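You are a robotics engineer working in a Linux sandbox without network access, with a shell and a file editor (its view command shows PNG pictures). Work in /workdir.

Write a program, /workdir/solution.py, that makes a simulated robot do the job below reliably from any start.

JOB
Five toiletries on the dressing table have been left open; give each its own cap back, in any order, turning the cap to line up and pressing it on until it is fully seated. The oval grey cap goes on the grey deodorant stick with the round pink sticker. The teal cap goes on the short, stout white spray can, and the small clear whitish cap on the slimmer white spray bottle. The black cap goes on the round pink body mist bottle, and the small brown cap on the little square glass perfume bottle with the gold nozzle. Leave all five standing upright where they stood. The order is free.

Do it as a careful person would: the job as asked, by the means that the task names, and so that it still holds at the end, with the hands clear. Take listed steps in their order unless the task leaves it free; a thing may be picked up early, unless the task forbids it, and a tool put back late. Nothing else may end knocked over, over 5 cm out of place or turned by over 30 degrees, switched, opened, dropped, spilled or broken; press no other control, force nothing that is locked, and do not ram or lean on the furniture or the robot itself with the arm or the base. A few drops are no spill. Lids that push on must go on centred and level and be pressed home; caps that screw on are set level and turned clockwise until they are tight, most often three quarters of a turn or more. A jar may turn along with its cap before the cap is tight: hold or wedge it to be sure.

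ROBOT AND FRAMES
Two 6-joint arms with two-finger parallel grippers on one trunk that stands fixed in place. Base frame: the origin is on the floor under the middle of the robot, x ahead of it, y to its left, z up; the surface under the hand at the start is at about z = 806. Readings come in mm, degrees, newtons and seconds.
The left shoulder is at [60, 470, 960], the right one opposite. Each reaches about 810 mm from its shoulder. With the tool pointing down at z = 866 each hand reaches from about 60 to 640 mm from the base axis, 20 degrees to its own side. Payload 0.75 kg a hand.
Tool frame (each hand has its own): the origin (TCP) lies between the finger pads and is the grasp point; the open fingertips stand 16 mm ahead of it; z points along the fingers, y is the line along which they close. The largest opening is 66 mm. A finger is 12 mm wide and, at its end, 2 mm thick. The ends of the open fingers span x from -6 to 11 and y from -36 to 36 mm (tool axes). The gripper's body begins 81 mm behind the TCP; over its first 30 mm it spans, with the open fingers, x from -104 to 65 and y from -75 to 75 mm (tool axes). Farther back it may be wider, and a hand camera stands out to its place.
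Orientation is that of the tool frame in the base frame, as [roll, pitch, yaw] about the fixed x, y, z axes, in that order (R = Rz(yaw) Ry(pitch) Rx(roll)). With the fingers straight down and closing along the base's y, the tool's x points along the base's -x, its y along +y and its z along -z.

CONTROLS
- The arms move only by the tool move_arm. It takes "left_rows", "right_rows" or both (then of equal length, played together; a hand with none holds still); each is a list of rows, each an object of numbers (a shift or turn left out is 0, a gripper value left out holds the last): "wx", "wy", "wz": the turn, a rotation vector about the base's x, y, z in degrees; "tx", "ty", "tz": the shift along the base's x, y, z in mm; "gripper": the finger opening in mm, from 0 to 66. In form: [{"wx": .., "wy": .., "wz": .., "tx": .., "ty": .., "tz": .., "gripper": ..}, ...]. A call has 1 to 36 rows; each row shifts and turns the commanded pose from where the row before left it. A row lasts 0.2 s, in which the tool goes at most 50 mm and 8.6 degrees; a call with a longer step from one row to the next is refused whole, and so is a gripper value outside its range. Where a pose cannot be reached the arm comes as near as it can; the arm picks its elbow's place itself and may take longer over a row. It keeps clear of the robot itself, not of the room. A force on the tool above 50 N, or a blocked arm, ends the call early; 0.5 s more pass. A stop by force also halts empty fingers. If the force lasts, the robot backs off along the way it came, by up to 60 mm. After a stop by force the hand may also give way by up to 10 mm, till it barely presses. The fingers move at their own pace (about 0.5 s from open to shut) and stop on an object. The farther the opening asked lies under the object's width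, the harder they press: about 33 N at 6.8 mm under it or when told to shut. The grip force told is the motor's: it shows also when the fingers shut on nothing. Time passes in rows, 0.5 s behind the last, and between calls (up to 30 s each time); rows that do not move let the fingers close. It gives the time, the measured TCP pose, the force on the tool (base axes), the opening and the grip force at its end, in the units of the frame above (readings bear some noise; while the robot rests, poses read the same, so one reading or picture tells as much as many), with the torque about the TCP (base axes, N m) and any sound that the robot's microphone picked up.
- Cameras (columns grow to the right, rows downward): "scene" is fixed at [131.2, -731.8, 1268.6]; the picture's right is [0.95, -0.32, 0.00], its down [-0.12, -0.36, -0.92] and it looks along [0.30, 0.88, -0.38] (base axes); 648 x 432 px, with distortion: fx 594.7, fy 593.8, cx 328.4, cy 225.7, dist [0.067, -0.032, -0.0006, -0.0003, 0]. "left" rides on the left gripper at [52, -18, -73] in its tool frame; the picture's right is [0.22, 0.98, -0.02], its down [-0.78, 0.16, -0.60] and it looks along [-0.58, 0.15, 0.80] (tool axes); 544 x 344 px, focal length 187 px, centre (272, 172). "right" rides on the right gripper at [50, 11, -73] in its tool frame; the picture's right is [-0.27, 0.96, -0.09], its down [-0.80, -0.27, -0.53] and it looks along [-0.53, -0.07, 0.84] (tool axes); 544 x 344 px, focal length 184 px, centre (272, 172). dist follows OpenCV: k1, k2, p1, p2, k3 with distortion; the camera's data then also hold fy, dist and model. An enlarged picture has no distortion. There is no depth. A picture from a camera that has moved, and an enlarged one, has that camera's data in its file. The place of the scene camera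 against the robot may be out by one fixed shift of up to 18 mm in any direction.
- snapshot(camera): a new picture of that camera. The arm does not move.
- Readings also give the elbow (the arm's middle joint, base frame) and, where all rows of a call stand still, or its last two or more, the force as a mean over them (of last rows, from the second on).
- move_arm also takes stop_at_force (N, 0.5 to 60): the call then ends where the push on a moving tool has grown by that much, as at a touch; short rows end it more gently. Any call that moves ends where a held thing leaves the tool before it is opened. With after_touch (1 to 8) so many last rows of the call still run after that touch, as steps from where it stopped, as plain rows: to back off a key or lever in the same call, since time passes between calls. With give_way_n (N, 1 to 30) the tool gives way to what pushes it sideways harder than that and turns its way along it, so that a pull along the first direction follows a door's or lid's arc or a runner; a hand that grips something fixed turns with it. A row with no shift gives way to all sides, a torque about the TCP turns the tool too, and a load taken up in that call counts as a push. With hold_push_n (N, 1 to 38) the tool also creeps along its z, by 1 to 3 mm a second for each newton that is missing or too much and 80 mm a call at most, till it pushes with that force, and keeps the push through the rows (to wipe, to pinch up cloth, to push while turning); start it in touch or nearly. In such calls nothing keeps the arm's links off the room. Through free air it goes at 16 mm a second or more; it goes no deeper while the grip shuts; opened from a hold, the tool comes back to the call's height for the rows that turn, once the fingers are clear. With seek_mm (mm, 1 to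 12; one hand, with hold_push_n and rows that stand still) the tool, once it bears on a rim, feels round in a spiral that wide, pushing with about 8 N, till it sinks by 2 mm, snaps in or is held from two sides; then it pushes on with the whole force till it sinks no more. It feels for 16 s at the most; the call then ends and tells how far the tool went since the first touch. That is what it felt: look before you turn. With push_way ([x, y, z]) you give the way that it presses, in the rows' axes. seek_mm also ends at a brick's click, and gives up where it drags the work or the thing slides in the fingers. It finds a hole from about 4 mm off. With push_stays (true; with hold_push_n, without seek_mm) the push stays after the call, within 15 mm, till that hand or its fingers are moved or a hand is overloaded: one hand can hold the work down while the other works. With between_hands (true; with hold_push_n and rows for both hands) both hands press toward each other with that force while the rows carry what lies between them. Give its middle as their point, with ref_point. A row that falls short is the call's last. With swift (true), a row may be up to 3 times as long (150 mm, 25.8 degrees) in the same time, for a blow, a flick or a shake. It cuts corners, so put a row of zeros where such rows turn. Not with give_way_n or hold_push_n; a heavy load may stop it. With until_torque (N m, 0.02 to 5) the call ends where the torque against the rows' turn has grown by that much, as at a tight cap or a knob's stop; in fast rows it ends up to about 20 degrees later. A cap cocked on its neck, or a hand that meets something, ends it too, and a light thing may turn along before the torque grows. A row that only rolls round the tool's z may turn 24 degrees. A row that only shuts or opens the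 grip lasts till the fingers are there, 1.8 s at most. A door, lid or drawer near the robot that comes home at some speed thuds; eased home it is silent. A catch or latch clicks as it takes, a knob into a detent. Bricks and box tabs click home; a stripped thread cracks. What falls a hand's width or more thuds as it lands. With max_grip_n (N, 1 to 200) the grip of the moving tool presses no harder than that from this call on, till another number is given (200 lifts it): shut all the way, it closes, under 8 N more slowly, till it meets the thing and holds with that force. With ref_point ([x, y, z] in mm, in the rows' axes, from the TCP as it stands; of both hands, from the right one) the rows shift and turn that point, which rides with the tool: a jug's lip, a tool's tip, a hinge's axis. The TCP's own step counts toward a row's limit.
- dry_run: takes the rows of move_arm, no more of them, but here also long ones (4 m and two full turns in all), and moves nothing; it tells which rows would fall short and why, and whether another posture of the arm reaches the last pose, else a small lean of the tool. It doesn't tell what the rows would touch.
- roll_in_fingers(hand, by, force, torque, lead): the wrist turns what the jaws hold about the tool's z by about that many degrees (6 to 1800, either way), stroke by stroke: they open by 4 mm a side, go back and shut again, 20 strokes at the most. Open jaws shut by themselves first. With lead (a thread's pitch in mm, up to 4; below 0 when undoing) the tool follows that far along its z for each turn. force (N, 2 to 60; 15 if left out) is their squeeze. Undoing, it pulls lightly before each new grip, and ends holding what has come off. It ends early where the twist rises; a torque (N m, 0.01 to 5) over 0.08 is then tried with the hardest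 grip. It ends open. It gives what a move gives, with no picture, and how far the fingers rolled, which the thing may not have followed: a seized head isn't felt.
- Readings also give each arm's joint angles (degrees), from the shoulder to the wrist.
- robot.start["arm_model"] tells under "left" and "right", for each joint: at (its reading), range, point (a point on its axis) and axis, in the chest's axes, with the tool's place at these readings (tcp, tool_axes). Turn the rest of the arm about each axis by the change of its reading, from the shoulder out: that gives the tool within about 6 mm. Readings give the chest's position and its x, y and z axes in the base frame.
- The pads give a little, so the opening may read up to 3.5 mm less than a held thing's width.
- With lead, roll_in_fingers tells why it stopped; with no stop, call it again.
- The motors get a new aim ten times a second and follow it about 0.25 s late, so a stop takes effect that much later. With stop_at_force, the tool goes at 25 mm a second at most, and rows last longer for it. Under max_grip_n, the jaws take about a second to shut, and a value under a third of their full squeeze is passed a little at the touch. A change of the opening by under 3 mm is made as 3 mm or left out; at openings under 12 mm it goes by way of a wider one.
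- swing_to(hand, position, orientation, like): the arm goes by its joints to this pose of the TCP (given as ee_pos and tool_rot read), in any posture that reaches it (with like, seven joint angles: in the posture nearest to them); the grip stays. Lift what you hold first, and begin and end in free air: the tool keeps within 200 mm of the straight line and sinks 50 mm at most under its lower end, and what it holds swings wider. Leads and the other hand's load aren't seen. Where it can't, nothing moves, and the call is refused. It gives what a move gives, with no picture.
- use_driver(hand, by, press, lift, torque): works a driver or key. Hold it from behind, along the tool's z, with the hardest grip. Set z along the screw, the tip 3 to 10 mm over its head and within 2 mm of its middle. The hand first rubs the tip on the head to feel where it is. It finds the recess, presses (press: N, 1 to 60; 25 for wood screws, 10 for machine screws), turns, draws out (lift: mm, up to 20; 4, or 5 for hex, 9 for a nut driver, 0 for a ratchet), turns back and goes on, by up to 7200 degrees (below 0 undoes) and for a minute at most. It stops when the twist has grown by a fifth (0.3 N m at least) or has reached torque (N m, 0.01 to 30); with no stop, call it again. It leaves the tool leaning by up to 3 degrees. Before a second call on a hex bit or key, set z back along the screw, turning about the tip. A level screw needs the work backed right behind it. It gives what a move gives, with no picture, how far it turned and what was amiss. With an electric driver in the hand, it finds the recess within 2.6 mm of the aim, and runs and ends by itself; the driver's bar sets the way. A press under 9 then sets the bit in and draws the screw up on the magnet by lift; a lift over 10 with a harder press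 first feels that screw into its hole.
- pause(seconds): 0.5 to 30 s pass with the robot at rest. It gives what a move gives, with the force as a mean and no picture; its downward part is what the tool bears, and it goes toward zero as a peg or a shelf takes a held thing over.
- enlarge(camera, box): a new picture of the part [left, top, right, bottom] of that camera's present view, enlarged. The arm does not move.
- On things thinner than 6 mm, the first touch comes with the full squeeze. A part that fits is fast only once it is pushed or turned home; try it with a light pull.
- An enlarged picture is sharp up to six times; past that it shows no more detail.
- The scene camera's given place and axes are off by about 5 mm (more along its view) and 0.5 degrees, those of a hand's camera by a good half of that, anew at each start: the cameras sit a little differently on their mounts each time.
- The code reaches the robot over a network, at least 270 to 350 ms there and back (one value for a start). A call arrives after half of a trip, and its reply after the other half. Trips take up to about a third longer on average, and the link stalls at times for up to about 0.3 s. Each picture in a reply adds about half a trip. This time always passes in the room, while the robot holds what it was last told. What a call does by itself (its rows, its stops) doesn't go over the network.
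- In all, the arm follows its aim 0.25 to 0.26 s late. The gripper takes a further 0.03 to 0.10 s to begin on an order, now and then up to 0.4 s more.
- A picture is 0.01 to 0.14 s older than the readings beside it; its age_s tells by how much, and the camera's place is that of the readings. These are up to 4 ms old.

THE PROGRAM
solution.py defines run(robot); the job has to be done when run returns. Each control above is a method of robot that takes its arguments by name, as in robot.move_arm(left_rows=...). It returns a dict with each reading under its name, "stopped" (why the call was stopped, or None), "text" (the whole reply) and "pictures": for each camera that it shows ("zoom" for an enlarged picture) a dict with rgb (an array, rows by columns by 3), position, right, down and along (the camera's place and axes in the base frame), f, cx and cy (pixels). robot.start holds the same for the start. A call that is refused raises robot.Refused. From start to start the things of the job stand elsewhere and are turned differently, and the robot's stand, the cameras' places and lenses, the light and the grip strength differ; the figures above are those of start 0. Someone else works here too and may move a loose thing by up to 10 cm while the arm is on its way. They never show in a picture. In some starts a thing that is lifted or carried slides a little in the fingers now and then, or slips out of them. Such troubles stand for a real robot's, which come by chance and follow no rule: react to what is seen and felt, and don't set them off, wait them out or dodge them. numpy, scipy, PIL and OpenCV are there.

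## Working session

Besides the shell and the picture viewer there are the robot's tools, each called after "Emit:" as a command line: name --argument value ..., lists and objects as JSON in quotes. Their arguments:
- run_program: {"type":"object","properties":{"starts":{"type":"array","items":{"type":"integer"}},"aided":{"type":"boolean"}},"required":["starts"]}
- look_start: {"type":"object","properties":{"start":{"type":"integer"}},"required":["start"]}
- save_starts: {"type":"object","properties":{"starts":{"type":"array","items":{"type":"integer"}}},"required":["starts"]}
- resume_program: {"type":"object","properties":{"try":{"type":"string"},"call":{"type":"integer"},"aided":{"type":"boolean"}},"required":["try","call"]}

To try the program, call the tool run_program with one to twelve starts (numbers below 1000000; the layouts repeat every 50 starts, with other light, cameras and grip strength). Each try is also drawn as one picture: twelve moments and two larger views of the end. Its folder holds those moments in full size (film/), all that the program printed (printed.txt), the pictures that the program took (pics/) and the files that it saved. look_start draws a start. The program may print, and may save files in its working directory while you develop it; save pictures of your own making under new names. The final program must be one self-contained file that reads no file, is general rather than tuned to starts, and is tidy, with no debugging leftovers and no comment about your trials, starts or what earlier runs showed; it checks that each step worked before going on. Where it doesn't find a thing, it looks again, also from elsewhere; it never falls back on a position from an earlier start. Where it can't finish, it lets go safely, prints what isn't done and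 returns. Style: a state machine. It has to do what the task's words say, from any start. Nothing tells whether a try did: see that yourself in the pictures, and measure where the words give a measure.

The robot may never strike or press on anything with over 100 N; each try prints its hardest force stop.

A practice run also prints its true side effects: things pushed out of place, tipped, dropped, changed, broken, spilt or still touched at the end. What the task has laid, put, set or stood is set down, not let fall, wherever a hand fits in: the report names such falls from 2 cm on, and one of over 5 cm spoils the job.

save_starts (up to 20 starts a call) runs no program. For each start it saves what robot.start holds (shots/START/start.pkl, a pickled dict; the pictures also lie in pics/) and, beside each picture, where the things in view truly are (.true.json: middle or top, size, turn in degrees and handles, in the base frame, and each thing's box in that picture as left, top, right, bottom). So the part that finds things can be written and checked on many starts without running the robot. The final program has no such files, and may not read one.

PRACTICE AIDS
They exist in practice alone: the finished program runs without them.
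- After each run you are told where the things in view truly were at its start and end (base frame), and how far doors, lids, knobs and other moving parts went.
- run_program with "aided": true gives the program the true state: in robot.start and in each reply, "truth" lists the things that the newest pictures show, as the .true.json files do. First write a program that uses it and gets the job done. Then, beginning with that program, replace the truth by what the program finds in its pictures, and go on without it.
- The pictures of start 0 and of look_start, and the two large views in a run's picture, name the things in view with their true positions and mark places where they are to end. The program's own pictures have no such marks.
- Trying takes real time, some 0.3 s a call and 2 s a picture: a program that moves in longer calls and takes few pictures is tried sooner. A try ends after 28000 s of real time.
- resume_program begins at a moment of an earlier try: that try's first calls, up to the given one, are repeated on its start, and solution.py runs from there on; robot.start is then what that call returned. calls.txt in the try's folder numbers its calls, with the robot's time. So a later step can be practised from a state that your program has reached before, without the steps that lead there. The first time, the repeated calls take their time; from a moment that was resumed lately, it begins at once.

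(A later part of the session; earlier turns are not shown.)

View /workdir/dev/m.png

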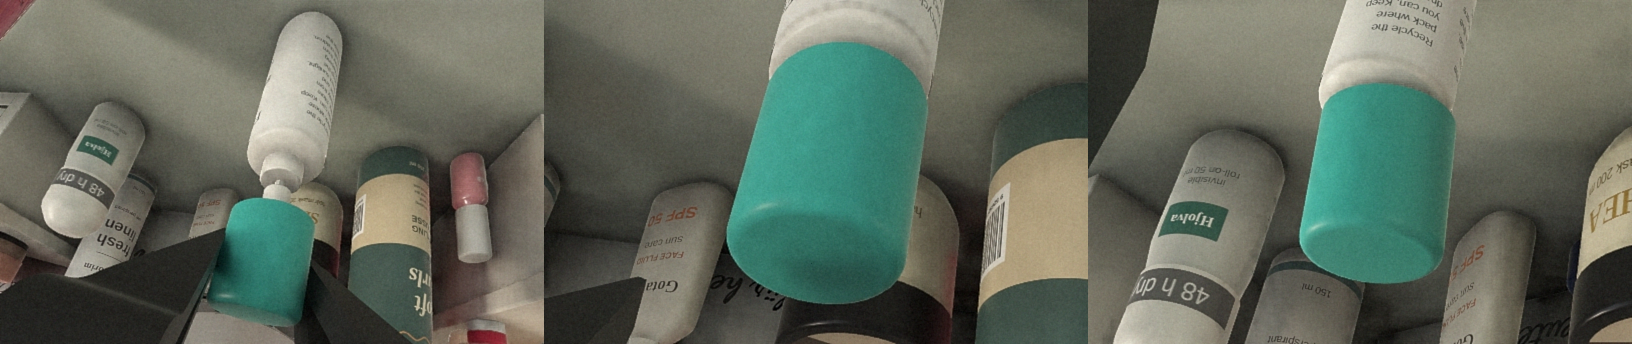

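Emit:
run_program --starts '[50101,51203,52304,53407,54510,55615,56718,57822,58924,59026]'

```text
start 50101: the program ran to its end; ended at 858 s after 454 calls; force stops 0; side effects: none; picture: runs/044_start50101/film.png
truly, at the start (base frame, mm): deodorant stick middle [543.0, 176.0, 774.0], turned -144.0 degrees; dry shampoo can middle [513.0, 247.0, 770.0], turned -177.0 degrees; small face mist middle [446.0, 23.0, 774.0], turned 30.0 degrees; pink body mist middle [436.0, -55.0, 776.0], turned -124.0 degrees; square perfume bottle middle [349.0, -191.0, 762.0], turned 43.0 degrees; dry shampoo can spray button middle [513.0, 247.0, 820.0], slid to -0.0 (shut 0.0, open 4.0); deodorant stick cap middle [355.0, 262.0, 745.0], turned -113.0 degrees; pink body mist spray button middle [436.0, -55.0, 832.0], slid to -0.0 (shut 0.0, open 4.0); dry shampoo can cap middle [371.0, 167.0, 746.0], turned -134.0 degrees; round perfume bottle cap middle [621.0, 279.0, 927.0], turned -90.0 degrees; green mousse can cap middle [624.0, 154.0, 930.0], turned -126.0 degrees; square perfume bottle spray button middle [349.0, -191.0, 803.0], slid to -0.0 (shut 0.0, open 4.0); small face mist spray button middle [446.0, 23.0, 828.0], slid to -0.0 (shut 0.0, open 4.0); lilac liner brush middle [581.0, 299.0, 826.0], turned -170.0 degrees; round perfume bottle middle [621.0, 279.0, 871.0], turned -90.0 degrees; small face mist cap middle [378.0, 62.0, 744.0], turned -140.0 degrees
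truly, at the end (base frame, mm): deodorant stick middle [543.0, 177.0, 774.0], turned -145.0 degrees; dry shampoo can middle [513.0, 246.0, 770.0], turned -177.0 degrees; small face mist middle [446.0, 22.0, 774.0], turned 30.0 degrees; pink body mist middle [436.0, -57.0, 776.0], turned -123.0 degrees; square perfume bottle middle [350.0, -191.0, 762.0], turned 43.0 degrees; square perfume bottle cap middle [350.0, -191.0, 802.0], turned -94.0 degrees; charging cable plug middle [379.0, -417.0, 733.0], turned 109.0 degrees; speaker play button middle [486.0, 450.0, 768.0], slid to -0.0 (shut 0.0, open 1.0); white charging cable middle [417.0, -432.0, 732.0]; no smoking sign middle [450.0, -378.0, 729.0], turned -91.0 degrees; charging cable plug middle [437.0, -457.0, 734.0], turned -99.0 degrees; no entry sign middle [472.0, -410.0, 731.0], turned -93.0 degrees; dry shampoo can cap middle [513.0, 246.0, 821.0], turned -25.0 degrees; portable radio speaker middle [507.0, 466.0, 747.0], turned -82.0 degrees; dry shampoo can spray button middle [513.0, 246.0, 820.0], slid to -0.0 (shut 0.0, open 4.0); pink body mist cap middle [436.0, -57.0, 831.0], turned 14.0 degrees
truly, parts that move: dry shampoo can spray button slides from 0 (shut) to 4 (open) mm: -0 at the start, -0 to -0 on the way, -0 at the end; pink body mist spray button slides from 0 (shut) to 4 (open) mm: -0 at the start, -0 to -0 on the way, -0 at the end; square perfume bottle spray button slides from 0 (shut) to 4 (open) mm: -0 at the start, -0 to -0 on the way, -0 at the end; small face mist spray button slides from 0 (shut) to 4 (open) mm: -0 at the start, -0 to -0 on the way, -0 at the end; speaker play button slides from 0 (shut) to 1 (open) mm: -0 at the start, -0 to -0 on the way, -0 at the end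; drop-shaped perfume bottle spray button slides from 0 (shut) to 4 (open) mm: -0 at the start, -0 to -0 on the way, -0 at the end; peach perfume bottle spray button slides from 0 (shut) to 4 (open) mm: -0 at the start, -0 to -0 on the way, -0 at the end; deodorant spray button slides from 0 (shut) to 3 (open) mm: -0 at the start, -0 to -0 on the way, -0 at the end
5 of 5 caps have snapped home.

start 51203: the program ran to its end; ended at 822 s after 465 calls; force stops 0; side effects: none; picture: runs/044_start51203/film.png
truly, at the start (base frame, mm): deodorant stick middle [497.0, 382.0, 775.0], turned 171.0 degrees; dry shampoo can middle [456.0, 221.0, 769.0], turned -44.0 degrees; small face mist middle [548.0, 19.0, 773.0], turned 108.0 degrees; pink body mist middle [491.0, -6.0, 775.0], turned -124.0 degrees; square perfume bottle middle [475.0, -68.0, 764.0], turned -96.0 degrees; pink body mist spray button middle [491.0, -6.0, 828.0], slid to -0.0 (shut 0.0, open 4.0); pink body mist cap middle [379.0, 2.0, 746.0], turned -116.0 degrees; square perfume bottle spray button middle [475.0, -68.0, 806.0], slid to -0.0 (shut 0.0, open 4.0); square perfume bottle cap middle [388.0, -87.0, 744.0], turned -129.0 degrees; small face mist cap middle [374.0, 98.0, 744.0], turned -123.0 degrees; dry shampoo can spray button middle [456.0, 221.0, 815.0], slid to -0.0 (shut 0.0, open 4.0); small face mist spray button middle [548.0, 19.0, 824.0], slid to -0.0 (shut 0.0, open 4.0); dry shampoo can cap middle [356.0, 209.0, 746.0], turned -134.0 degrees; green mousse can cap middle [609.0, 204.0, 918.0], turned -135.0 degrees; deodorant stick cap middle [344.0, 292.0, 746.0], turned -84.0 degrees; round perfume bottle cap middle [603.0, 329.0, 931.0],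 turned -88.0 degrees
truly, at the end (base frame, mm): deodorant stick middle [498.0, 382.0, 775.0], turned 171.0 degrees; dry shampoo can middle [456.0, 221.0, 769.0], turned -44.0 degrees; small face mist middle [548.0, 19.0, 773.0], turned 109.0 degrees; pink body mist middle [489.0, -7.0, 775.0], turned -124.0 degrees; square perfume bottle middle [476.0, -67.0, 764.0], turned -96.0 degrees; deodorant stick cap middle [498.0, 382.0, 812.0], turned 172.0 degrees; charging cable plug middle [392.0, -374.0, 734.0], turned 111.0 degrees; speaker play button middle [461.0, 494.0, 769.0], slid to -0.0 (shut 0.0, open 1.0); speaker power button middle [456.0, 521.0, 769.0], slid to -0.0 (shut 0.0, open 1.0); white charging cable middle [431.0, -388.0, 734.0]; dry shampoo can cap middle [456.0, 221.0, 817.0], turned -156.0 degrees; portable radio speaker middle [481.0, 511.0, 749.0], turned -80.0 degrees; no smoking sign middle [461.0, -333.0, 731.0], turned -89.0 degrees; charging cable plug middle [452.0, -413.0, 735.0], turned -96.0 degrees; lilac liner brush middle [562.0, 348.0, 827.0], turned -168.0 degrees; travel atomiser cap middle [601.0, 438.0, 901.0], turned -81.0 degrees
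truly, parts that move: pink body mist spray button slides from 0 (shut) to 4 (open) mm: -0 at the start, -0 to -0 on the way, -0 at the end; square perfume bottle spray button slides from 0 (shut) to 4 (open) mm: -0 at the start, -0 to -0 on the way, -0 at the end; dry shampoo can spray button slides from 0 (shut) to 4 (open) mm: -0 at the start, -0 to -0 on the way, -0 at the end; small face mist spray button slides from 0 (shut) to 4 (open) mm: -0 at the start, -0 to -0 on the way, -0 at the end; drop-shaped perfume bottle spray button slides from 0 (shut) to 4 (open) mm: -0 at the start, -0 to -0 on the way, -0 at the end; curler handle turns from 0 (shut) to 15 (open) degrees: -0 at the start, -0 to -0 on the way, -0 at the end; speaker play button slides from 0 (shut) to 1 (open) mm: -0 at the start, -0 to -0 on the way, -0 at the end; speaker power button slides from 0 (shut) to 1 (open) mm: -0 at the start, -0 to -0 on the way, -0 at the end
5 of 5 caps have snapped home.

start 52304: the program ran to its end; ended at 873 s after 468 calls; force stops 0; side effects: none; picture: runs/044_start52304/film.png
truly, at the start (base frame, mm): deodorant stick middle [364.0, 179.0, 772.0], turned -111.0 degrees; dry shampoo can middle [473.0, 179.0, 767.0], turned 18.0 degrees; small face mist middle [460.0, -55.0, 770.0], turned -70.0 degrees; pink body mist middle [410.0, -130.0, 772.0], turned -143.0 degrees; square perfume bottle middle [472.0, -255.0, 760.0], turned 92.0 degrees; pink body mist spray button middle [410.0, -130.0, 826.0], slid to -0.0 (shut 0.0, open 4.0); small face mist spray button middle [460.0, -55.0, 823.0], slid to -0.0 (shut 0.0, open 4.0); green mousse can cap middle [564.0, 142.0, 927.0], turned -135.0 degrees; dry shampoo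 can spray button middle [473.0, 179.0, 817.0], slid to -0.0 (shut 0.0, open 4.0); setting spray cap middle [551.0, -243.0, 924.0], turned -133.0 degrees; deodorant spray button middle [586.0, -62.0, 898.0], slid to -0.0 (shut 0.0, open 3.0); square perfume bottle cap middle [293.0, -117.0, 740.0], turned -99.0 degrees; dry shampoo can cap middle [304.0, 174.0, 743.0], turned -50.0 degrees; round perfume bottle cap middle [575.0, 265.0, 927.0], turned -95.0 degrees; pink body mist cap middle [305.0, -38.0, 742.0], turned -126.0 degrees; square perfume bottle spray button middle [472.0, -255.0, 802.0], slid to -0.0 (shut 0.0, open 4.0)
truly, at the end (base frame, mm): deodorant stick middle [364.0, 179.0, 772.0], turned -111.0 degrees; dry shampoo can middle [473.0, 179.0, 767.0], turned 18.0 degrees; small face mist middle [460.0, -54.0, 770.0], turned -70.0 degrees; pink body mist middle [410.0, -130.0, 772.0], turned -143.0 degrees; square perfume bottle middle [472.0, -255.0, 760.0], turned 92.0 degrees; charging cable plug middle [274.0, -412.0, 730.0], turned 104.0 degrees; mascara cap middle [488.0, -336.0, 795.0], turned -141.0 degrees; no smoking sign middle [349.0, -379.0, 727.0], turned -96.0 degrees; square perfume bottle cap middle [472.0, -255.0, 800.0], turned 171.0 degrees; white charging cable middle [311.0, -431.0, 730.0]; speaker play button middle [453.0, 447.0, 765.0], slid to -0.0 (shut 0.0, open 1.0); cotton pad jar lid middle [469.0, -481.0, 878.0], turned -91.0 degrees; pink body mist cap middle [410.0, -130.0, 826.0], turned -129.0 degrees; no entry sign middle [369.0, -413.0, 728.0], turned -98.0 degrees; charging cable plug middle [329.0, -458.0, 732.0], turned -104.0 degrees; cotton pad middle [469.0, -481.0, 832.0]
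truly, parts that move: pink body mist spray button slides from 0 (shut) to 4 (open) mm: -0 at the start, -0 to -0 on the way, -0 at the end; small face mist spray button slides from 0 (shut) to 4 (open) mm: -0 at the start, -0 to -0 on the way, -0 at the end; dry shampoo can spray button slides from 0 (shut) to 4 (open) mm: -0 at the start, -0 to -0 on the way, -0 at the end; deodorant spray button slides from 0 (shut) to 3 (open) mm: -0 at the start, -0 to -0 on the way, -0 at the end; square perfume bottle spray button slides from 0 (shut) to 4 (open) mm: -0 at the start, -0 to -0 on the way, -0 at the end; curler handle turns from 0 (shut) to 15 (open) degrees: -0 at the start, -0 to -0 on the way, -0 at the end; drop-shaped perfume bottle spray button slides from 0 (shut) to 4 (open) mm: -0 at the start, -0 to -0 on the way, -0 at the end; speaker play button slides from 0 (shut) to 1 (open) mm: -0 at the start, -0 to -0 on the way, -0 at the end
5 of 5 caps have snapped home.

start 53407: the program ran to its end; ended at 838 s after 459 calls; force stops 0; side effects: none; picture: runs/044_start53407/film.png
truly, at the start (base frame, mm): deodorant stick middle [533.0, 310.0, 804.0], turned 25.0 degrees; dry shampoo can middle [532.0, 224.0, 801.0], turned -180.0 degrees; small face mist middle [342.0, 99.0, 804.0], turned -44.0 degrees; pink body mist middle [426.0, -9.0, 806.0], turned 84.0 degrees; square perfume bottle middle [383.0, -141.0, 794.0], turned 94.0 degrees; pink body mist spray button middle [426.0, -9.0, 864.0], slid to -0.0 (shut 0.0, open 4.0); square perfume bottle spray button middle [383.0, -141.0, 839.0], slid to -0.0 (shut 0.0, open 4.0); small face mist spray button middle [342.0, 99.0, 860.0], slid to -0.0 (shut 0.0, open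 4.0); pink body mist cap middle [350.0, -54.0, 774.0], turned -128.0 degrees; small face mist cap middle [349.0, 51.0, 773.0], turned -115.0 degrees; square perfume bottle cap middle [320.0, -148.0, 772.0], turned -105.0 degrees; roll-on cap middle [582.0, -127.0, 838.0], turned -107.0 degrees; dry shampoo can cap middle [339.0, 158.0, 775.0], turned -45.0 degrees; roll-on deodorant middle [582.0, -127.0, 803.0], turned -107.0 degrees; dry shampoo can spray button middle [532.0, 224.0, 854.0], slid to -0.0 (shut 0.0, open 4.0); green mousse can cap middle [628.0, 116.0, 970.0], turned -124.0 degrees
truly, at the end (base frame, mm): deodorant stick middle [533.0, 310.0, 804.0], turned 25.0 degrees; dry shampoo can middle [531.0, 223.0, 801.0], turned -180.0 degrees; small face mist middle [342.0, 99.0, 804.0], turned -44.0 degrees; pink body mist middle [426.0, -9.0, 806.0], turned 84.0 degrees; square perfume bottle middle [382.0, -142.0, 794.0], turned 94.0 degrees; square perfume bottle cap middle [382.0, -142.0, 838.0], turned -66.0 degrees; charging cable plug middle [288.0, -474.0, 762.0], turned 104.0 degrees; no smoking sign middle [371.0, -442.0, 758.0], turned -98.0 degrees; mascara cap middle [526.0, -400.0, 832.0], turned -143.0 degrees; white charging cable middle [334.0, -498.0, 761.0]; deodorant stick cap middle [533.0, 310.0, 843.0], turned 25.0 degrees; no entry sign middle [392.0, -479.0, 759.0], turned -100.0 degrees; speaker play button middle [521.0, 464.0, 798.0], slid to -0.0 (shut 0.0, open 2.0); charging cable plug middle [346.0, -527.0, 763.0], turned -106.0 degrees; setting spray cap middle [606.0, -300.0, 979.0], turned -136.0 degrees; silver mascara middle [526.0, -400.0, 802.0], turned -143.0 degrees
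truly, parts that move: pink body mist spray button slides from 0 (shut) to 4 (open) mm: -0 at the start, -0 to -0 on the way, -0 at the end; square perfume bottle spray button slides from 0 (shut) to 4 (open) mm: -0 at the start, -0 to -0 on the way, -0 at the end; small face mist spray button slides from 0 (shut) to 4 (open) mm: -0 at the start, -0 to -0 on the way, -0 at the end; dry shampoo can spray button slides from 0 (shut) to 4 (open) mm: -0 at the start, -0 to -0 on the way, -0 at the end; curler handle turns from 0 (shut) to 15 (open) degrees: -0 at the start, -0 to -0 on the way, -0 at the end; drop-shaped perfume bottle spray button slides from 0 (shut) to 4 (open) mm: -0 at the start, -0 to -0 on the way, -0 at the end; speaker play button slides from 0 (shut) to 2 (open) mm: -0 at the start, -0 to -0 on the way, -0 at the end; left small drawer slides from 0 (shut) to 149 (open) mm: 0 at the start, 0 to 0 on the way, 0 at the end
5 of 5 caps have snapped home.

start 54510: the program ran to its end; ended at 772 s after 449 calls; force stops 0; side effects: none; picture: runs/044_start54510/film.png
truly, at the start (base frame, mm): deodorant stick middle [414.0, 241.0, 843.0], turned 51.0 degrees; dry shampoo can middle [506.0, 152.0, 838.0], turned -121.0 degrees; small face mist middle [537.0, 71.0, 840.0], turned 83.0 degrees; pink body mist middle [429.0, 14.0, 842.0], turned 116.0 degrees; square perfume bottle middle [565.0, -223.0, 830.0], turned -145.0 degrees; pink body mist spray button middle [429.0, 14.0, 899.0], slid to -0.0 (shut 0.0, open 4.0); dry shampoo can cap middle [365.0, 175.0, 812.0], turned -26.0 degrees; square perfume bottle cap middle [371.0, -141.0, 809.0], turned -127.0 degrees; small face mist cap middle [353.0, 69.0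, 809.0], turned -113.0 degrees; pink body mist cap middle [385.0, -41.0, 811.0], turned -123.0 degrees; dry shampoo can spray button middle [506.0, 152.0, 891.0], slid to -0.0 (shut 0.0, open 4.0); deodorant stick cap middle [343.0, 275.0, 811.0], turned -84.0 degrees; small face mist spray button middle [537.0, 71.0, 895.0], slid to -0.0 (shut 0.0, open 4.0); green mousse can cap middle [634.0, 183.0, 1008.0], turned -120.0 degrees; square perfume bottle spray button middle [565.0, -223.0, 875.0], slid to -0.0 (shut 0.0, open 4.0); round perfume bottle cap middle [622.0, 316.0, 1011.0], turned -88.0 degrees
truly, at the end (base frame, mm): deodorant stick middle [414.0, 241.0, 843.0], turned 51.0 degrees; dry shampoo can middle [506.0, 153.0, 838.0], turned -121.0 degrees; small face mist middle [537.0, 71.0, 840.0], turned 83.0 degrees; pink body mist middle [430.0, 16.0, 842.0], turned 116.0 degrees; square perfume bottle middle [564.0, -223.0, 830.0], turned -145.0 degrees; deodorant stick cap middle [414.0, 241.0, 885.0], turned -128.0 degrees; charging cable plug middle [398.0, -440.0, 798.0], turned 111.0 degrees; portable radio speaker middle [490.0, 510.0, 815.0], turned -80.0 degrees; white charging cable middle [438.0, -450.0, 798.0]; no smoking sign middle [472.0, -396.0, 795.0], turned -89.0 degrees; lilac liner brush middle [577.0, 335.0, 901.0], turned -168.0 degrees; travel atomiser cap middle [619.0, 432.0, 980.0], turned -81.0 degrees; charging cable plug middle [462.0, -481.0, 800.0], turned -96.0 degrees; round perfume bottle cap middle [622.0, 316.0, 1011.0], turned -88.0 degrees; no entry sign middle [498.0, -428.0, 796.0], turned -91.0 degrees; travel atomiser middle [619.0, 432.0, 936.0], turned -81.0 degrees
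truly, parts that move: pink body mist spray button slides from 0 (shut) to 4 (open) mm: -0 at the start, -0 to -0 on the way, -0 at the end; dry shampoo can spray button slides from 0 (shut) to 4 (open) mm: -0 at the start, -0 to -0 on the way, -0 at the end; small face mist spray button slides from 0 (shut) to 4 (open) mm: -0 at the start, -0 to -0 on the way, -0 at the end; square perfume bottle spray button slides from 0 (shut) to 4 (open) mm: -0 at the start, -0 to -0 on the way, -0 at the end; peach perfume bottle spray button slides from 0 (shut) to 4 (open) mm: -0 at the start, -0 to -0 on the way, -0 at the end; drop-shaped perfume bottle spray button slides from 0 (shut) to 4 (open) mm: -0 at the start, -0 to -0 on the way, -0 at the end; curler handle turns from 0 (shut) to 15 (open) degrees: -0 at the start, -0 to -0 on the way, -0 at the end; speaker play button slides from 0 (shut) to 2 (open) mm: -0 at the start, -0 to -0 on the way, -0 at the end
5 of 5 caps have snapped home.

start 55615: the program ran to its end; ended at 906 s after 511 calls; force stops 0; side effects: none; picture: runs/044_start55615/film.png
truly, at the start (base frame, mm): deodorant stick middle [474.0, 222.0, 754.0], turned 93.0 degrees; dry shampoo can middle [393.0, 49.0, 750.0], turned 90.0 degrees; small face mist middle [513.0, 115.0, 751.0], turned 20.0 degrees; pink body mist middle [470.0, -63.0, 753.0], turned -142.0 degrees; square perfume bottle middle [338.0, -265.0, 743.0], turned -130.0 degrees; round perfume bottle cap middle [584.0, 232.0, 906.0], turned -92.0 degrees; dry shampoo can spray button middle [393.0, 49.0, 799.0], slid to -0.0 (shut 0.0, open 4.0); deodorant stick cap middle [324.0, 221.0, 725.0], turned -67.0 degrees; small face mist spray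 button middle [513.0, 115.0, 800.0], slid to -0.0 (shut 0.0, open 4.0); lilac liner brush middle [544.0, 254.0, 805.0], turned -172.0 degrees; green mousse can cap middle [582.0, 105.0, 906.0], turned -136.0 degrees; square perfume bottle spray button middle [338.0, -265.0, 784.0], slid to -0.0 (shut 0.0, open 4.0); round perfume bottle middle [584.0, 232.0, 849.0], turned -92.0 degrees; drop-shaped perfume bottle cap middle [602.0, 291.0, 887.0], turned -90.0 degrees; drop-shaped perfume bottle spray button middle [602.0, 291.0, 886.0], slid to -0.0 (shut 0.0, open 4.0); dry shampoo can cap middle [329.0, 108.0, 727.0], turned -137.0 degrees
truly, at the end (base frame, mm): deodorant stick middle [474.0, 222.0, 754.0], turned 93.0 degrees; dry shampoo can middle [390.0, 51.0, 750.0], turned 89.0 degrees; small face mist middle [513.0, 115.0, 751.0], turned 21.0 degrees; pink body mist middle [470.0, -63.0, 753.0], turned -142.0 degrees; square perfume bottle middle [338.0, -265.0, 743.0], turned -130.0 degrees; square perfume bottle cap middle [338.0, -265.0, 783.0], turned -32.0 degrees; speaker power button middle [452.0, 434.0, 748.0], slid to -0.0 (shut 0.0, open 1.0); charging cable plug middle [317.0, -452.0, 714.0], turned 107.0 degrees; speaker play button middle [455.0, 408.0, 748.0], slid to -0.0 (shut 0.0, open 1.0); no smoking sign middle [389.0, -417.0, 711.0], turned -93.0 degrees; white charging cable middle [354.0, -469.0, 713.0]; mascara cap middle [525.0, -368.0, 779.0], turned -138.0 degrees; portable radio speaker middle [476.0, 423.0, 728.0], turned -84.0 degrees; no entry sign middle [410.0, -449.0, 712.0], turned -95.0 degrees; charging cable plug middle [373.0, -495.0, 715.0], turned -101.0 degrees; setting spray cap middle [589.0, -272.0, 903.0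], turned -131.0 degrees
truly, parts that move: dry shampoo can spray button slides from 0 (shut) to 4 (open) mm: -0 at the start, -0 to -0 on the way, -0 at the end; small face mist spray button slides from 0 (shut) to 4 (open) mm: -0 at the start, -0 to -0 on the way, -0 at the end; square perfume bottle spray button slides from 0 (shut) to 4 (open) mm: -0 at the start, -0 to -0 on the way, -0 at the end; drop-shaped perfume bottle spray button slides from 0 (shut) to 4 (open) mm: -0 at the start, -0 to -0 on the way, -0 at the end; pink body mist spray button slides from 0 (shut) to 4 (open) mm: -0 at the start, -0 to -0 on the way, -0 at the end; speaker play button slides from 0 (shut) to 1 (open) mm: -0 at the start, -0 to -0 on the way, -0 at the end; speaker power button slides from 0 (shut) to 1 (open) mm: -0 at the start, -0 to -0 on the way, -0 at the end; peach perfume bottle spray button slides from 0 (shut) to 4 (open) mm: -0 at the start, -0 to -0 on the way, -0 at the end
5 of 5 caps have snapped home.

start 56718: the program ran to its end; ended at 1119 s after 580 calls; force stops 0; side effects: none; picture: runs/044_start56718/film.png
truly, at the start (base frame, mm): deodorant stick middle [354.0, 214.0, 859.0], turned 59.0 degrees; dry shampoo can middle [539.0, 170.0, 855.0], turned -92.0 degrees; small face mist middle [448.0, -46.0, 858.0], turned -142.0 degrees; pink body mist middle [408.0, -134.0, 860.0], turned -75.0 degrees; square perfume bottle middle [520.0, -284.0, 848.0], turned -58.0 degrees; pink body mist spray button middle [408.0, -134.0, 918.0], slid to -0.0 (shut 0.0, open 4.0); deodorant stick cap middle [347.0, 140.0, 828.0], turned -38.0 degrees; dry shampoo can cap middle [350.0, 36.0, 829.0], turned -39.0 degrees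; pink body mist cap middle [348.0, -172.0, 828.0], turned -121.0 degrees; dry shampoo can spray button middle [539.0, 170.0, 908.0], slid to -0.0 (shut 0.0, open 4.0); square perfume bottle spray button middle [520.0, -284.0, 895.0], slid to -0.0 (shut 0.0, open 4.0); small face mist spray button middle [448.0, -46.0, 914.0], slid to -0.0 (shut 0.0, open 4.0); square perfume bottle cap middle [343.0, -306.0, 826.0], turned -87.0 degrees; small face mist cap middle [344.0, -87.0, 827.0], turned -125.0 degrees; lilac liner brush middle [586.0, 182.0, 920.0], turned -172.0 degrees; round perfume bottle cap middle [626.0, 161.0, 1033.0], turned -84.0 degrees
truly, at the end (base frame, mm): deodorant stick middle [354.0, 214.0, 859.0], turned 59.0 degrees; dry shampoo can middle [534.0, 169.0, 855.0], turned -89.0 degrees; small face mist middle [448.0, -46.0, 858.0], turned -142.0 degrees; pink body mist middle [408.0, -133.0, 860.0], turned -75.0 degrees; square perfume bottle middle [521.0, -284.0, 848.0], turned -58.0 degrees; pink body mist cap middle [408.0, -133.0, 917.0], turned -94.0 degrees; deodorant stick cap middle [354.0, 214.0, 900.0], turned -121.0 degrees; speaker power button middle [483.0, 384.0, 855.0], slid to -0.0 (shut 0.0, open 2.0); square perfume bottle cap middle [521.0, -284.0, 893.0], turned -112.0 degrees; speaker play button middle [486.0, 354.0, 855.0], slid to -0.0 (shut 0.0, open 2.0); portable radio speaker middle [510.0, 371.0, 832.0], turned -84.0 degrees; small face mist cap middle [448.0, -46.0, 910.0], turned -67.0 degrees; no smoking sign middle [416.0, -570.0, 812.0], turned -93.0 degrees; setting spray cap middle [640.0, -407.0, 1051.0], turned -131.0 degrees; roll-on cap middle [610.0, -247.0, 898.0], turned -79.0 degrees; mascara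 cap middle [568.0, -515.0, 889.0], turned -138.0 degrees
truly, parts that move: pink body mist spray button slides from 0 (shut) to 4 (open) mm: -0 at the start, -0 to -0 on the way, -0 at the end; dry shampoo can spray button slides from 0 (shut) to 4 (open) mm: -0 at the start, -0 to -0 on the way, -0 at the end; square perfume bottle spray button slides from 0 (shut) to 4 (open) mm: -0 at the start, -0 to -0 on the way, -0 at the end; small face mist spray button slides from 0 (shut) to 4 (open) mm: -0 at the start, -0 to -0 on the way, -0 at the end; speaker play button slides from 0 (shut) to 2 (open) mm: -0 at the start, -0 to -0 on the way, -0 at the end; speaker power button slides from 0 (shut) to 2 (open) mm: -0 at the start, -0 to -0 on the way, -0 at the end; deodorant spray button slides from 0 (shut) to 3 (open) mm: -0 at the start, -0 to -0 on the way, -0 at the end; drop-shaped perfume bottle spray button slides from 0 (shut) to 4 (open) mm: -0 at the start, -0 to -0 on the way, -0 at the end
Trouble: the teal cap has not settled on its bottle.
5 of 5 caps have snapped home.

start 57822: the program ran to its end; ended at 776 s after 427 calls; force stops 0; side effects: none; picture: runs/044_start57822/film.png
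truly, at the start (base frame, mm): deodorant stick middle [360.0, 324.0, 877.0], turned -79.0 degrees; dry shampoo can middle [415.0, 214.0, 870.0], turned 64.0 degrees; small face mist middle [405.0, 96.0, 873.0], turned 144.0 degrees; pink body mist middle [525.0, -115.0, 875.0], turned 4.0 degrees; square perfume bottle middle [418.0, -244.0, 864.0], turned 13.0 degrees; dry shampoo can spray button middle [415.0, 214.0, 925.0], slid to -0.0 (shut 0.0, open 4.0); lilac liner brush middle [556.0, 320.0, 937.0], turned -170.0 degrees; round perfume bottle cap middle [600.0, 298.0, 1053.0], turned -90.0 degrees; round perfume bottle middle [600.0, 298.0, 988.0], turned -90.0 degrees; pink body mist cap middle [329.0, -37.0, 842.0], turned -101.0 degrees; deodorant stick cap middle [322.0, 270.0, 843.0], turned -60.0 degrees; small face mist spray button middle [405.0, 96.0, 931.0], slid to -0.0 (shut 0.0, open 4.0); square perfume bottle cap middle [322.0, -137.0, 841.0], turned -117.0 degrees; drop-shaped perfume bottle spray button middle [617.0, 362.0, 1031.0], slid to -0.0 (shut 0.0, open 4.0); drop-shaped perfume bottle cap middle [617.0, 362.0, 1031.0], turned -88.0 degrees; green mousse can cap middle [601.0, 163.0, 1045.0], turned -138.0 degrees
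truly, at the end (base frame, mm): deodorant stick middle [360.0, 324.0, 877.0], turned -79.0 degrees; dry shampoo can middle [416.0, 214.0, 870.0], turned 64.0 degrees; small face mist middle [405.0, 96.0, 873.0], turned 144.0 degrees; pink body mist middle [525.0, -116.0, 875.0], turned 4.0 degrees; square perfume bottle middle [420.0, -243.0, 864.0], turned 14.0 degrees; deodorant stick cap middle [360.0, 324.0, 921.0], turned -79.0 degrees; square perfume bottle cap middle [420.0, -243.0, 910.0], turned -131.0 degrees; charging cable plug middle [337.0, -452.0, 830.0], turned 108.0 degrees; dry shampoo can cap middle [416.0, 214.0, 926.0], turned -131.0 degrees; white charging cable middle [387.0, -452.0, 830.0]; no smoking sign middle [414.0, -411.0, 826.0], turned -91.0 degrees; portable radio speaker middle [476.0, 500.0, 847.0], turned -82.0 degrees; mascara cap middle [559.0, -353.0, 910.0], turned -136.0 degrees; no entry sign middle [438.0, -445.0, 828.0], turned -93.0 degrees; charging cable plug middle [399.0, -497.0, 831.0], turned -99.0 degrees; lilac liner brush middle [556.0, 320.0, 937.0], turned -170.0 degrees
truly, parts that move: dry shampoo can spray button slides from 0 (shut) to 4 (open) mm: -0 at the start, -0 to -0 on the way, -0 at the end; small face mist spray button slides from 0 (shut) to 4 (open) mm: -0 at the start, -0 to -0 on the way, -0 at the end; drop-shaped perfume bottle spray button slides from 0 (shut) to 4 (open) mm: -0 at the start, -0 to -0 on the way, -0 at the end; square perfume bottle spray button slides from 0 (shut) to 4 (open) mm: -0 at the start, -0 to -0 on the way, -0 at the end; pink body mist spray button slides from 0 (shut) to 4 (open) mm: -0 at the start, -0 to -0 on the way, -0 at the end; curler handle turns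 from 0 (shut) to 15 (open) degrees: -0 at the start, -0 to -0 on the way, -0 at the end; speaker play button slides from 0 (shut) to 2 (open) mm: -0 at the start, -0 to -0 on the way, -0 at the end; speaker power button slides from 0 (shut) to 2 (open) mm: -0 at the start, -0 to -0 on the way, -0 at the end
5 of 5 caps have snapped home.

start 58924: the program ran to its end; ended at 762 s after 438 calls; force stops 0; side effects: none; picture: runs/044_start58924/film.png
truly, at the start (base frame, mm): deodorant stick middle [506.0, 221.0, 861.0], turned -8.0 degrees; dry shampoo can middle [416.0, 261.0, 858.0], turned -163.0 degrees; small face mist middle [553.0, 74.0, 863.0], turned -88.0 degrees; pink body mist middle [417.0, 20.0, 865.0], turned -78.0 degrees; square perfume bottle middle [355.0, -275.0, 851.0], turned 107.0 degrees; pink body mist spray button middle [417.0, 20.0, 926.0], slid to -0.0 (shut 0.0, open 4.0); pink body mist cap middle [369.0, -69.0, 831.0], turned -140.0 degrees; small face mist cap middle [360.0, 23.0, 829.0], turned -97.0 degrees; square perfume bottle cap middle [354.0, -179.0, 828.0], turned -113.0 degrees; square perfume bottle spray button middle [355.0, -275.0, 898.0], slid to -0.0 (shut 0.0, open 4.0); dry shampoo can cap middle [332.0, 121.0, 832.0], turned -93.0 degrees; small face mist spray button middle [553.0, 74.0, 922.0], slid to -0.0 (shut 0.0, open 4.0); speaker power button middle [445.0, 495.0, 857.0], slid to -0.0 (shut 0.0, open 2.0); dry shampoo can spray button middle [416.0, 261.0, 912.0], slid to -0.0 (shut 0.0, open 4.0); roll-on cap middle [613.0, -111.0, 898.0], turned -121.0 degrees; deodorant stick cap middle [316.0, 244.0, 830.0], turned -116.0 degrees
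truly, at the end (base frame, mm): deodorant stick middle [506.0, 223.0, 861.0], turned -8.0 degrees; dry shampoo can middle [416.0, 261.0, 858.0], turned -163.0 degrees; small face mist middle [553.0, 74.0, 863.0], turned -88.0 degrees; pink body mist middle [417.0, 20.0, 865.0], turned -78.0 degrees; square perfume bottle middle [358.0, -273.0, 851.0], turned 107.0 degrees; square perfume bottle cap middle [358.0, -273.0, 897.0], turned -130.0 degrees; dry shampoo can cap middle [416.0, 261.0, 914.0], turned -71.0 degrees; dry shampoo can spray button middle [416.0, 261.0, 912.0], slid to -0.0 (shut 0.0, open 4.0); speaker play button middle [451.0, 466.0, 857.0], slid to -0.0 (shut 0.0, open 2.0); speaker power button middle [445.0, 495.0, 857.0], slid to -0.0 (shut 0.0, open 2.0); portable radio speaker middle [474.0, 485.0, 834.0], turned -79.0 degrees; charging cable plug middle [385.0, -505.0, 818.0], turned 112.0 degrees; travel atomiser cap middle [608.0, 405.0, 1004.0], turned -81.0 degrees; lilac liner brush middle [566.0, 304.0, 922.0], turned -167.0 degrees; deodorant stick cap middle [506.0, 223.0, 902.0], turned 173.0 degrees; no smoking sign middle [462.0, -458.0, 814.0], turned -88.0 degrees
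truly, parts that move: pink body mist spray button slides from 0 (shut) to 4 (open) mm: -0 at the start, -0 to -0 on the way, -0 at the end; square perfume bottle spray button slides from 0 (shut) to 4 (open) mm: -0 at the start, -0 to -0 on the way, -0 at the end; small face mist spray button slides from 0 (shut) to 4 (open) mm: -0 at the start, -0 to -0 on the way, -0 at the end; speaker power button slides from 0 (shut) to 2 (open) mm: -0 at the start, -0 to -0 on the way, -0 at the end; dry shampoo can spray button slides from 0 (shut) to 4 (open) mm: -0 at the start, -0 to -0 on the way, -0 at the end; speaker play button slides from 0 (shut) to 2 (open) mm: -0 at the start, -0 to -0 on the way, -0 at the end; drop-shaped perfume bottle spray button slides from 0 (shut) to 4 (open) mm: -0 at the start, -0 to -0 on the way, -0 at the end
5 of 5 caps have snapped home.

start 59026: the program ran to its end; ended at 882 s after 480 calls; force stops 0; side effects: none; picture: runs/044_start59026/film.png
truly, at the start (base frame, mm): deodorant stick middle [489.0, 349.0, 774.0], turned 86.0 degrees; dry shampoo can middle [516.0, 188.0, 769.0], turned -52.0 degrees; small face mist middle [512.0, 34.0, 772.0], turned -73.0 degrees; pink body mist middle [543.0, -100.0, 774.0], turned -99.0 degrees; square perfume bottle middle [420.0, -147.0, 764.0], turned 144.0 degrees; square perfume bottle spray button middle [420.0, -147.0, 809.0], slid to -0.0 (shut 0.0, open 4.0); square perfume bottle cap middle [367.0, -111.0, 743.0], turned -118.0 degrees; pink body mist spray button middle [543.0, -100.0, 828.0], slid to -0.0 (shut 0.0, open 4.0); pink body mist cap middle [374.0, -11.0, 745.0], turned -31.0 degrees; small face mist spray button middle [512.0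, 34.0, 824.0], slid to -0.0 (shut 0.0, open 4.0); dry shampoo can spray button middle [516.0, 188.0, 818.0], slid to -0.0 (shut 0.0, open 4.0); green mousse can cap middle [626.0, 167.0, 925.0], turned -125.0 degrees; round perfume bottle cap middle [631.0, 297.0, 936.0], turned -91.0 degrees; small face mist cap middle [378.0, 87.0, 743.0], turned -138.0 degrees; deodorant stick cap middle [366.0, 277.0, 744.0], turned -87.0 degrees; dry shampoo can cap middle [373.0, 167.0, 745.0], turned -89.0 degrees
truly, at the end (base frame, mm): deodorant stick middle [490.0, 348.0, 774.0], turned 86.0 degrees; dry shampoo can middle [516.0, 188.0, 769.0], turned -52.0 degrees; small face mist middle [512.0, 34.0, 772.0], turned -73.0 degrees; pink body mist middle [543.0, -100.0, 774.0], turned -98.0 degrees; square perfume bottle middle [420.0, -148.0, 764.0], turned 144.0 degrees; charging cable plug middle [371.0, -400.0, 733.0], turned 108.0 degrees; square perfume bottle cap middle [420.0, -148.0, 807.0], turned -52.0 degrees; deodorant stick cap middle [490.0, 348.0, 811.0], turned -94.0 degrees; white charging cable middle [409.0, -417.0, 732.0]; no smoking sign middle [444.0, -363.0, 729.0], turned -92.0 degrees; charging cable plug middle [429.0, -443.0, 734.0], turned -100.0 degrees; speaker play button middle [498.0, 473.0, 768.0], slid to -0.0 (shut 0.0, open 1.0); no entry sign middle [466.0, -395.0, 731.0], turned -94.0 degrees; cotton pad jar lid middle [571.0, -458.0, 882.0], turned -87.0 degrees; mascara cap middle [581.0, -312.0, 798.0], turned -137.0 degrees; portable radio speaker middle [519.0, 489.0, 748.0], turned -83.0 degrees
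truly, parts that move: square perfume bottle spray button slides from 0 (shut) to 4 (open) mm: -0 at the start, -0 to -0 on the way, -0 at the end; pink body mist spray button slides from 0 (shut) to 4 (open) mm: -0 at the start, -0 to -0 on the way, -0 at the end; small face mist spray button slides from 0 (shut) to 4 (open) mm: -0 at the start, -0 to -0 on the way, -0 at the end; dry shampoo can spray button slides from 0 (shut) to 4 (open) mm: -0 at the start, -0 to -0 on the way, -0 at the end; drop-shaped perfume bottle spray button slides from 0 (shut) to 4 (open) mm: -0 at the start, -0 to -0 on the way, -0 at the end; peach perfume bottle spray button slides from 0 (shut) to 4 (open) mm: -0 at the start, -0 to -0 on the way, -0 at the end; curler handle turns from 0 (shut) to 15 (open) degrees: -0 at the start, -0 to -0 on the way, -0 at the end; speaker play button slides from 0 (shut) to 1 (open) mm: -0 at the start, -0 to -0 on the way, -0 at the end
5 of 5 caps have snapped home.
```

```bash
cd /workdir && diff solution.py dev/sol_043.py && echo SAME && ls -d runs/044_start* && python3 -c "
import glob
from PIL import Image, ImageDraw
ds=sorted(glob.glob('runs/044_start*'))
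ds=[d for d in ds if glob.glob(d+'/film/*.png')]
W,H=640,400
m=Image.new('RGB',(W*3,H*4))
for i,d in enumerate(ds):
    f=sorted(glob.glob(d+'/film/*.png'))[-1]
    im=Image.open(f).convert('RGB').resize((W,H))
    ImageDraw.Draw(im).text((5,380),f,fill=(255,0,0))
    m.paste(im,((i%3)*W,(i//3)*H))
m.save('dev/m.png')
print(len(ds))
"; grep -nE "truth|open\(|imwrite|\.save\(|pickle|start [0-9]" solution.py
```

```text
SAME
runs/044_start50101
runs/044_start51203
runs/044_start52304
runs/044_start53407
runs/044_start54510
runs/044_start55615
runs/044_start56718
runs/044_start57822
runs/044_start58924
runs/044_start59026
10
580:    def is_open(self):
```

View /workdir/dev/m.png

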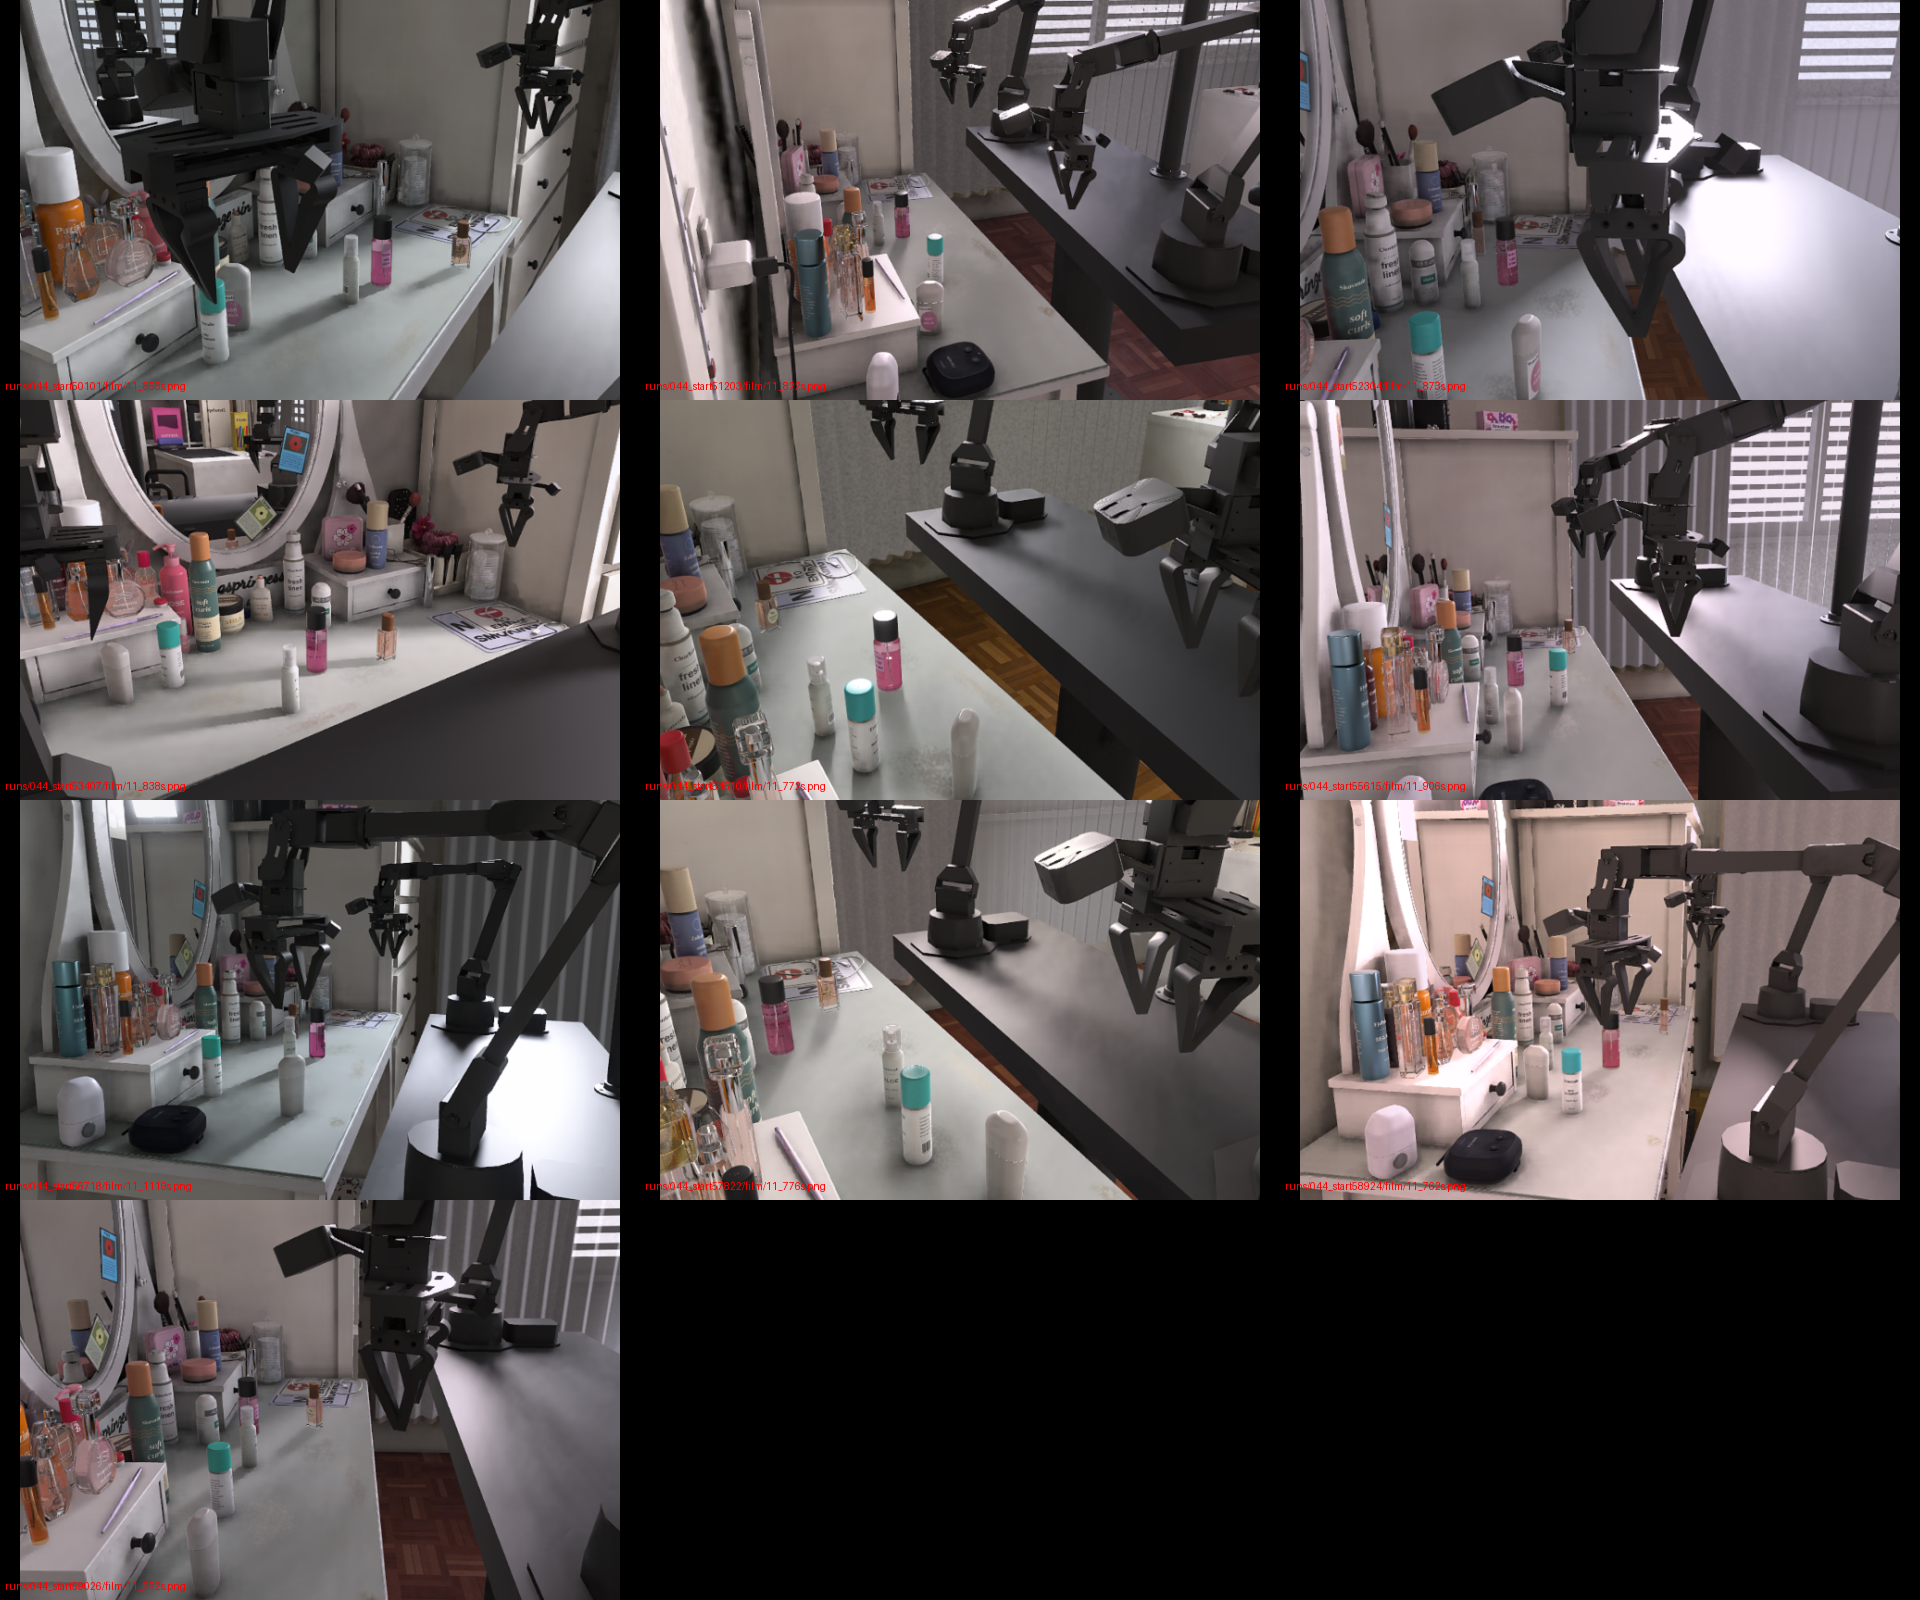

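```bash
cd /workdir && ls runs/044_start51203 && for d in runs/043_start* runs/044_start*; do echo "== $d: $(tail -n 1 $d/printed.txt)"; done; echo; cat runs/044_start51203/printed.txt; python3 -m py_compile solution.py && echo compiles
```

```text
calls.txt
film
film.png
pics
printed.txt
solution.py
== runs/043_start3014: 5 of 5 caps have snapped home.
== runs/043_start3035: 5 of 5 caps have snapped home.
== runs/043_start3036: 5 of 5 caps have snapped home.
== runs/043_start3039: 5 of 5 caps have snapped home.
== runs/043_start3041: 5 of 5 caps have snapped home.
== runs/043_start45: 5 of 5 caps have snapped home.
== runs/043_start46: 5 of 5 caps have snapped home.
== runs/043_start47: 5 of 5 caps have snapped home.
== runs/043_start48: 5 of 5 caps have snapped home.
== runs/043_start49: 5 of 5 caps have snapped home.
== runs/044_start50101: 5 of 5 caps have snapped home.
== runs/044_start51203: 5 of 5 caps have snapped home.
== runs/044_start52304: 5 of 5 caps have snapped home.
== runs/044_start53407: 5 of 5 caps have snapped home.
== runs/044_start54510: 5 of 5 caps have snapped home.
== runs/044_start55615: 5 of 5 caps have snapped home.
== runs/044_start56718: 5 of 5 caps have snapped home.
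== runs/044_start57822: 5 of 5 caps have snapped home.
== runs/044_start58924: 5 of 5 caps have snapped home.
== runs/044_start59026: 5 of 5 caps have snapped home.

5 of 5 caps have snapped home.
compiles
```

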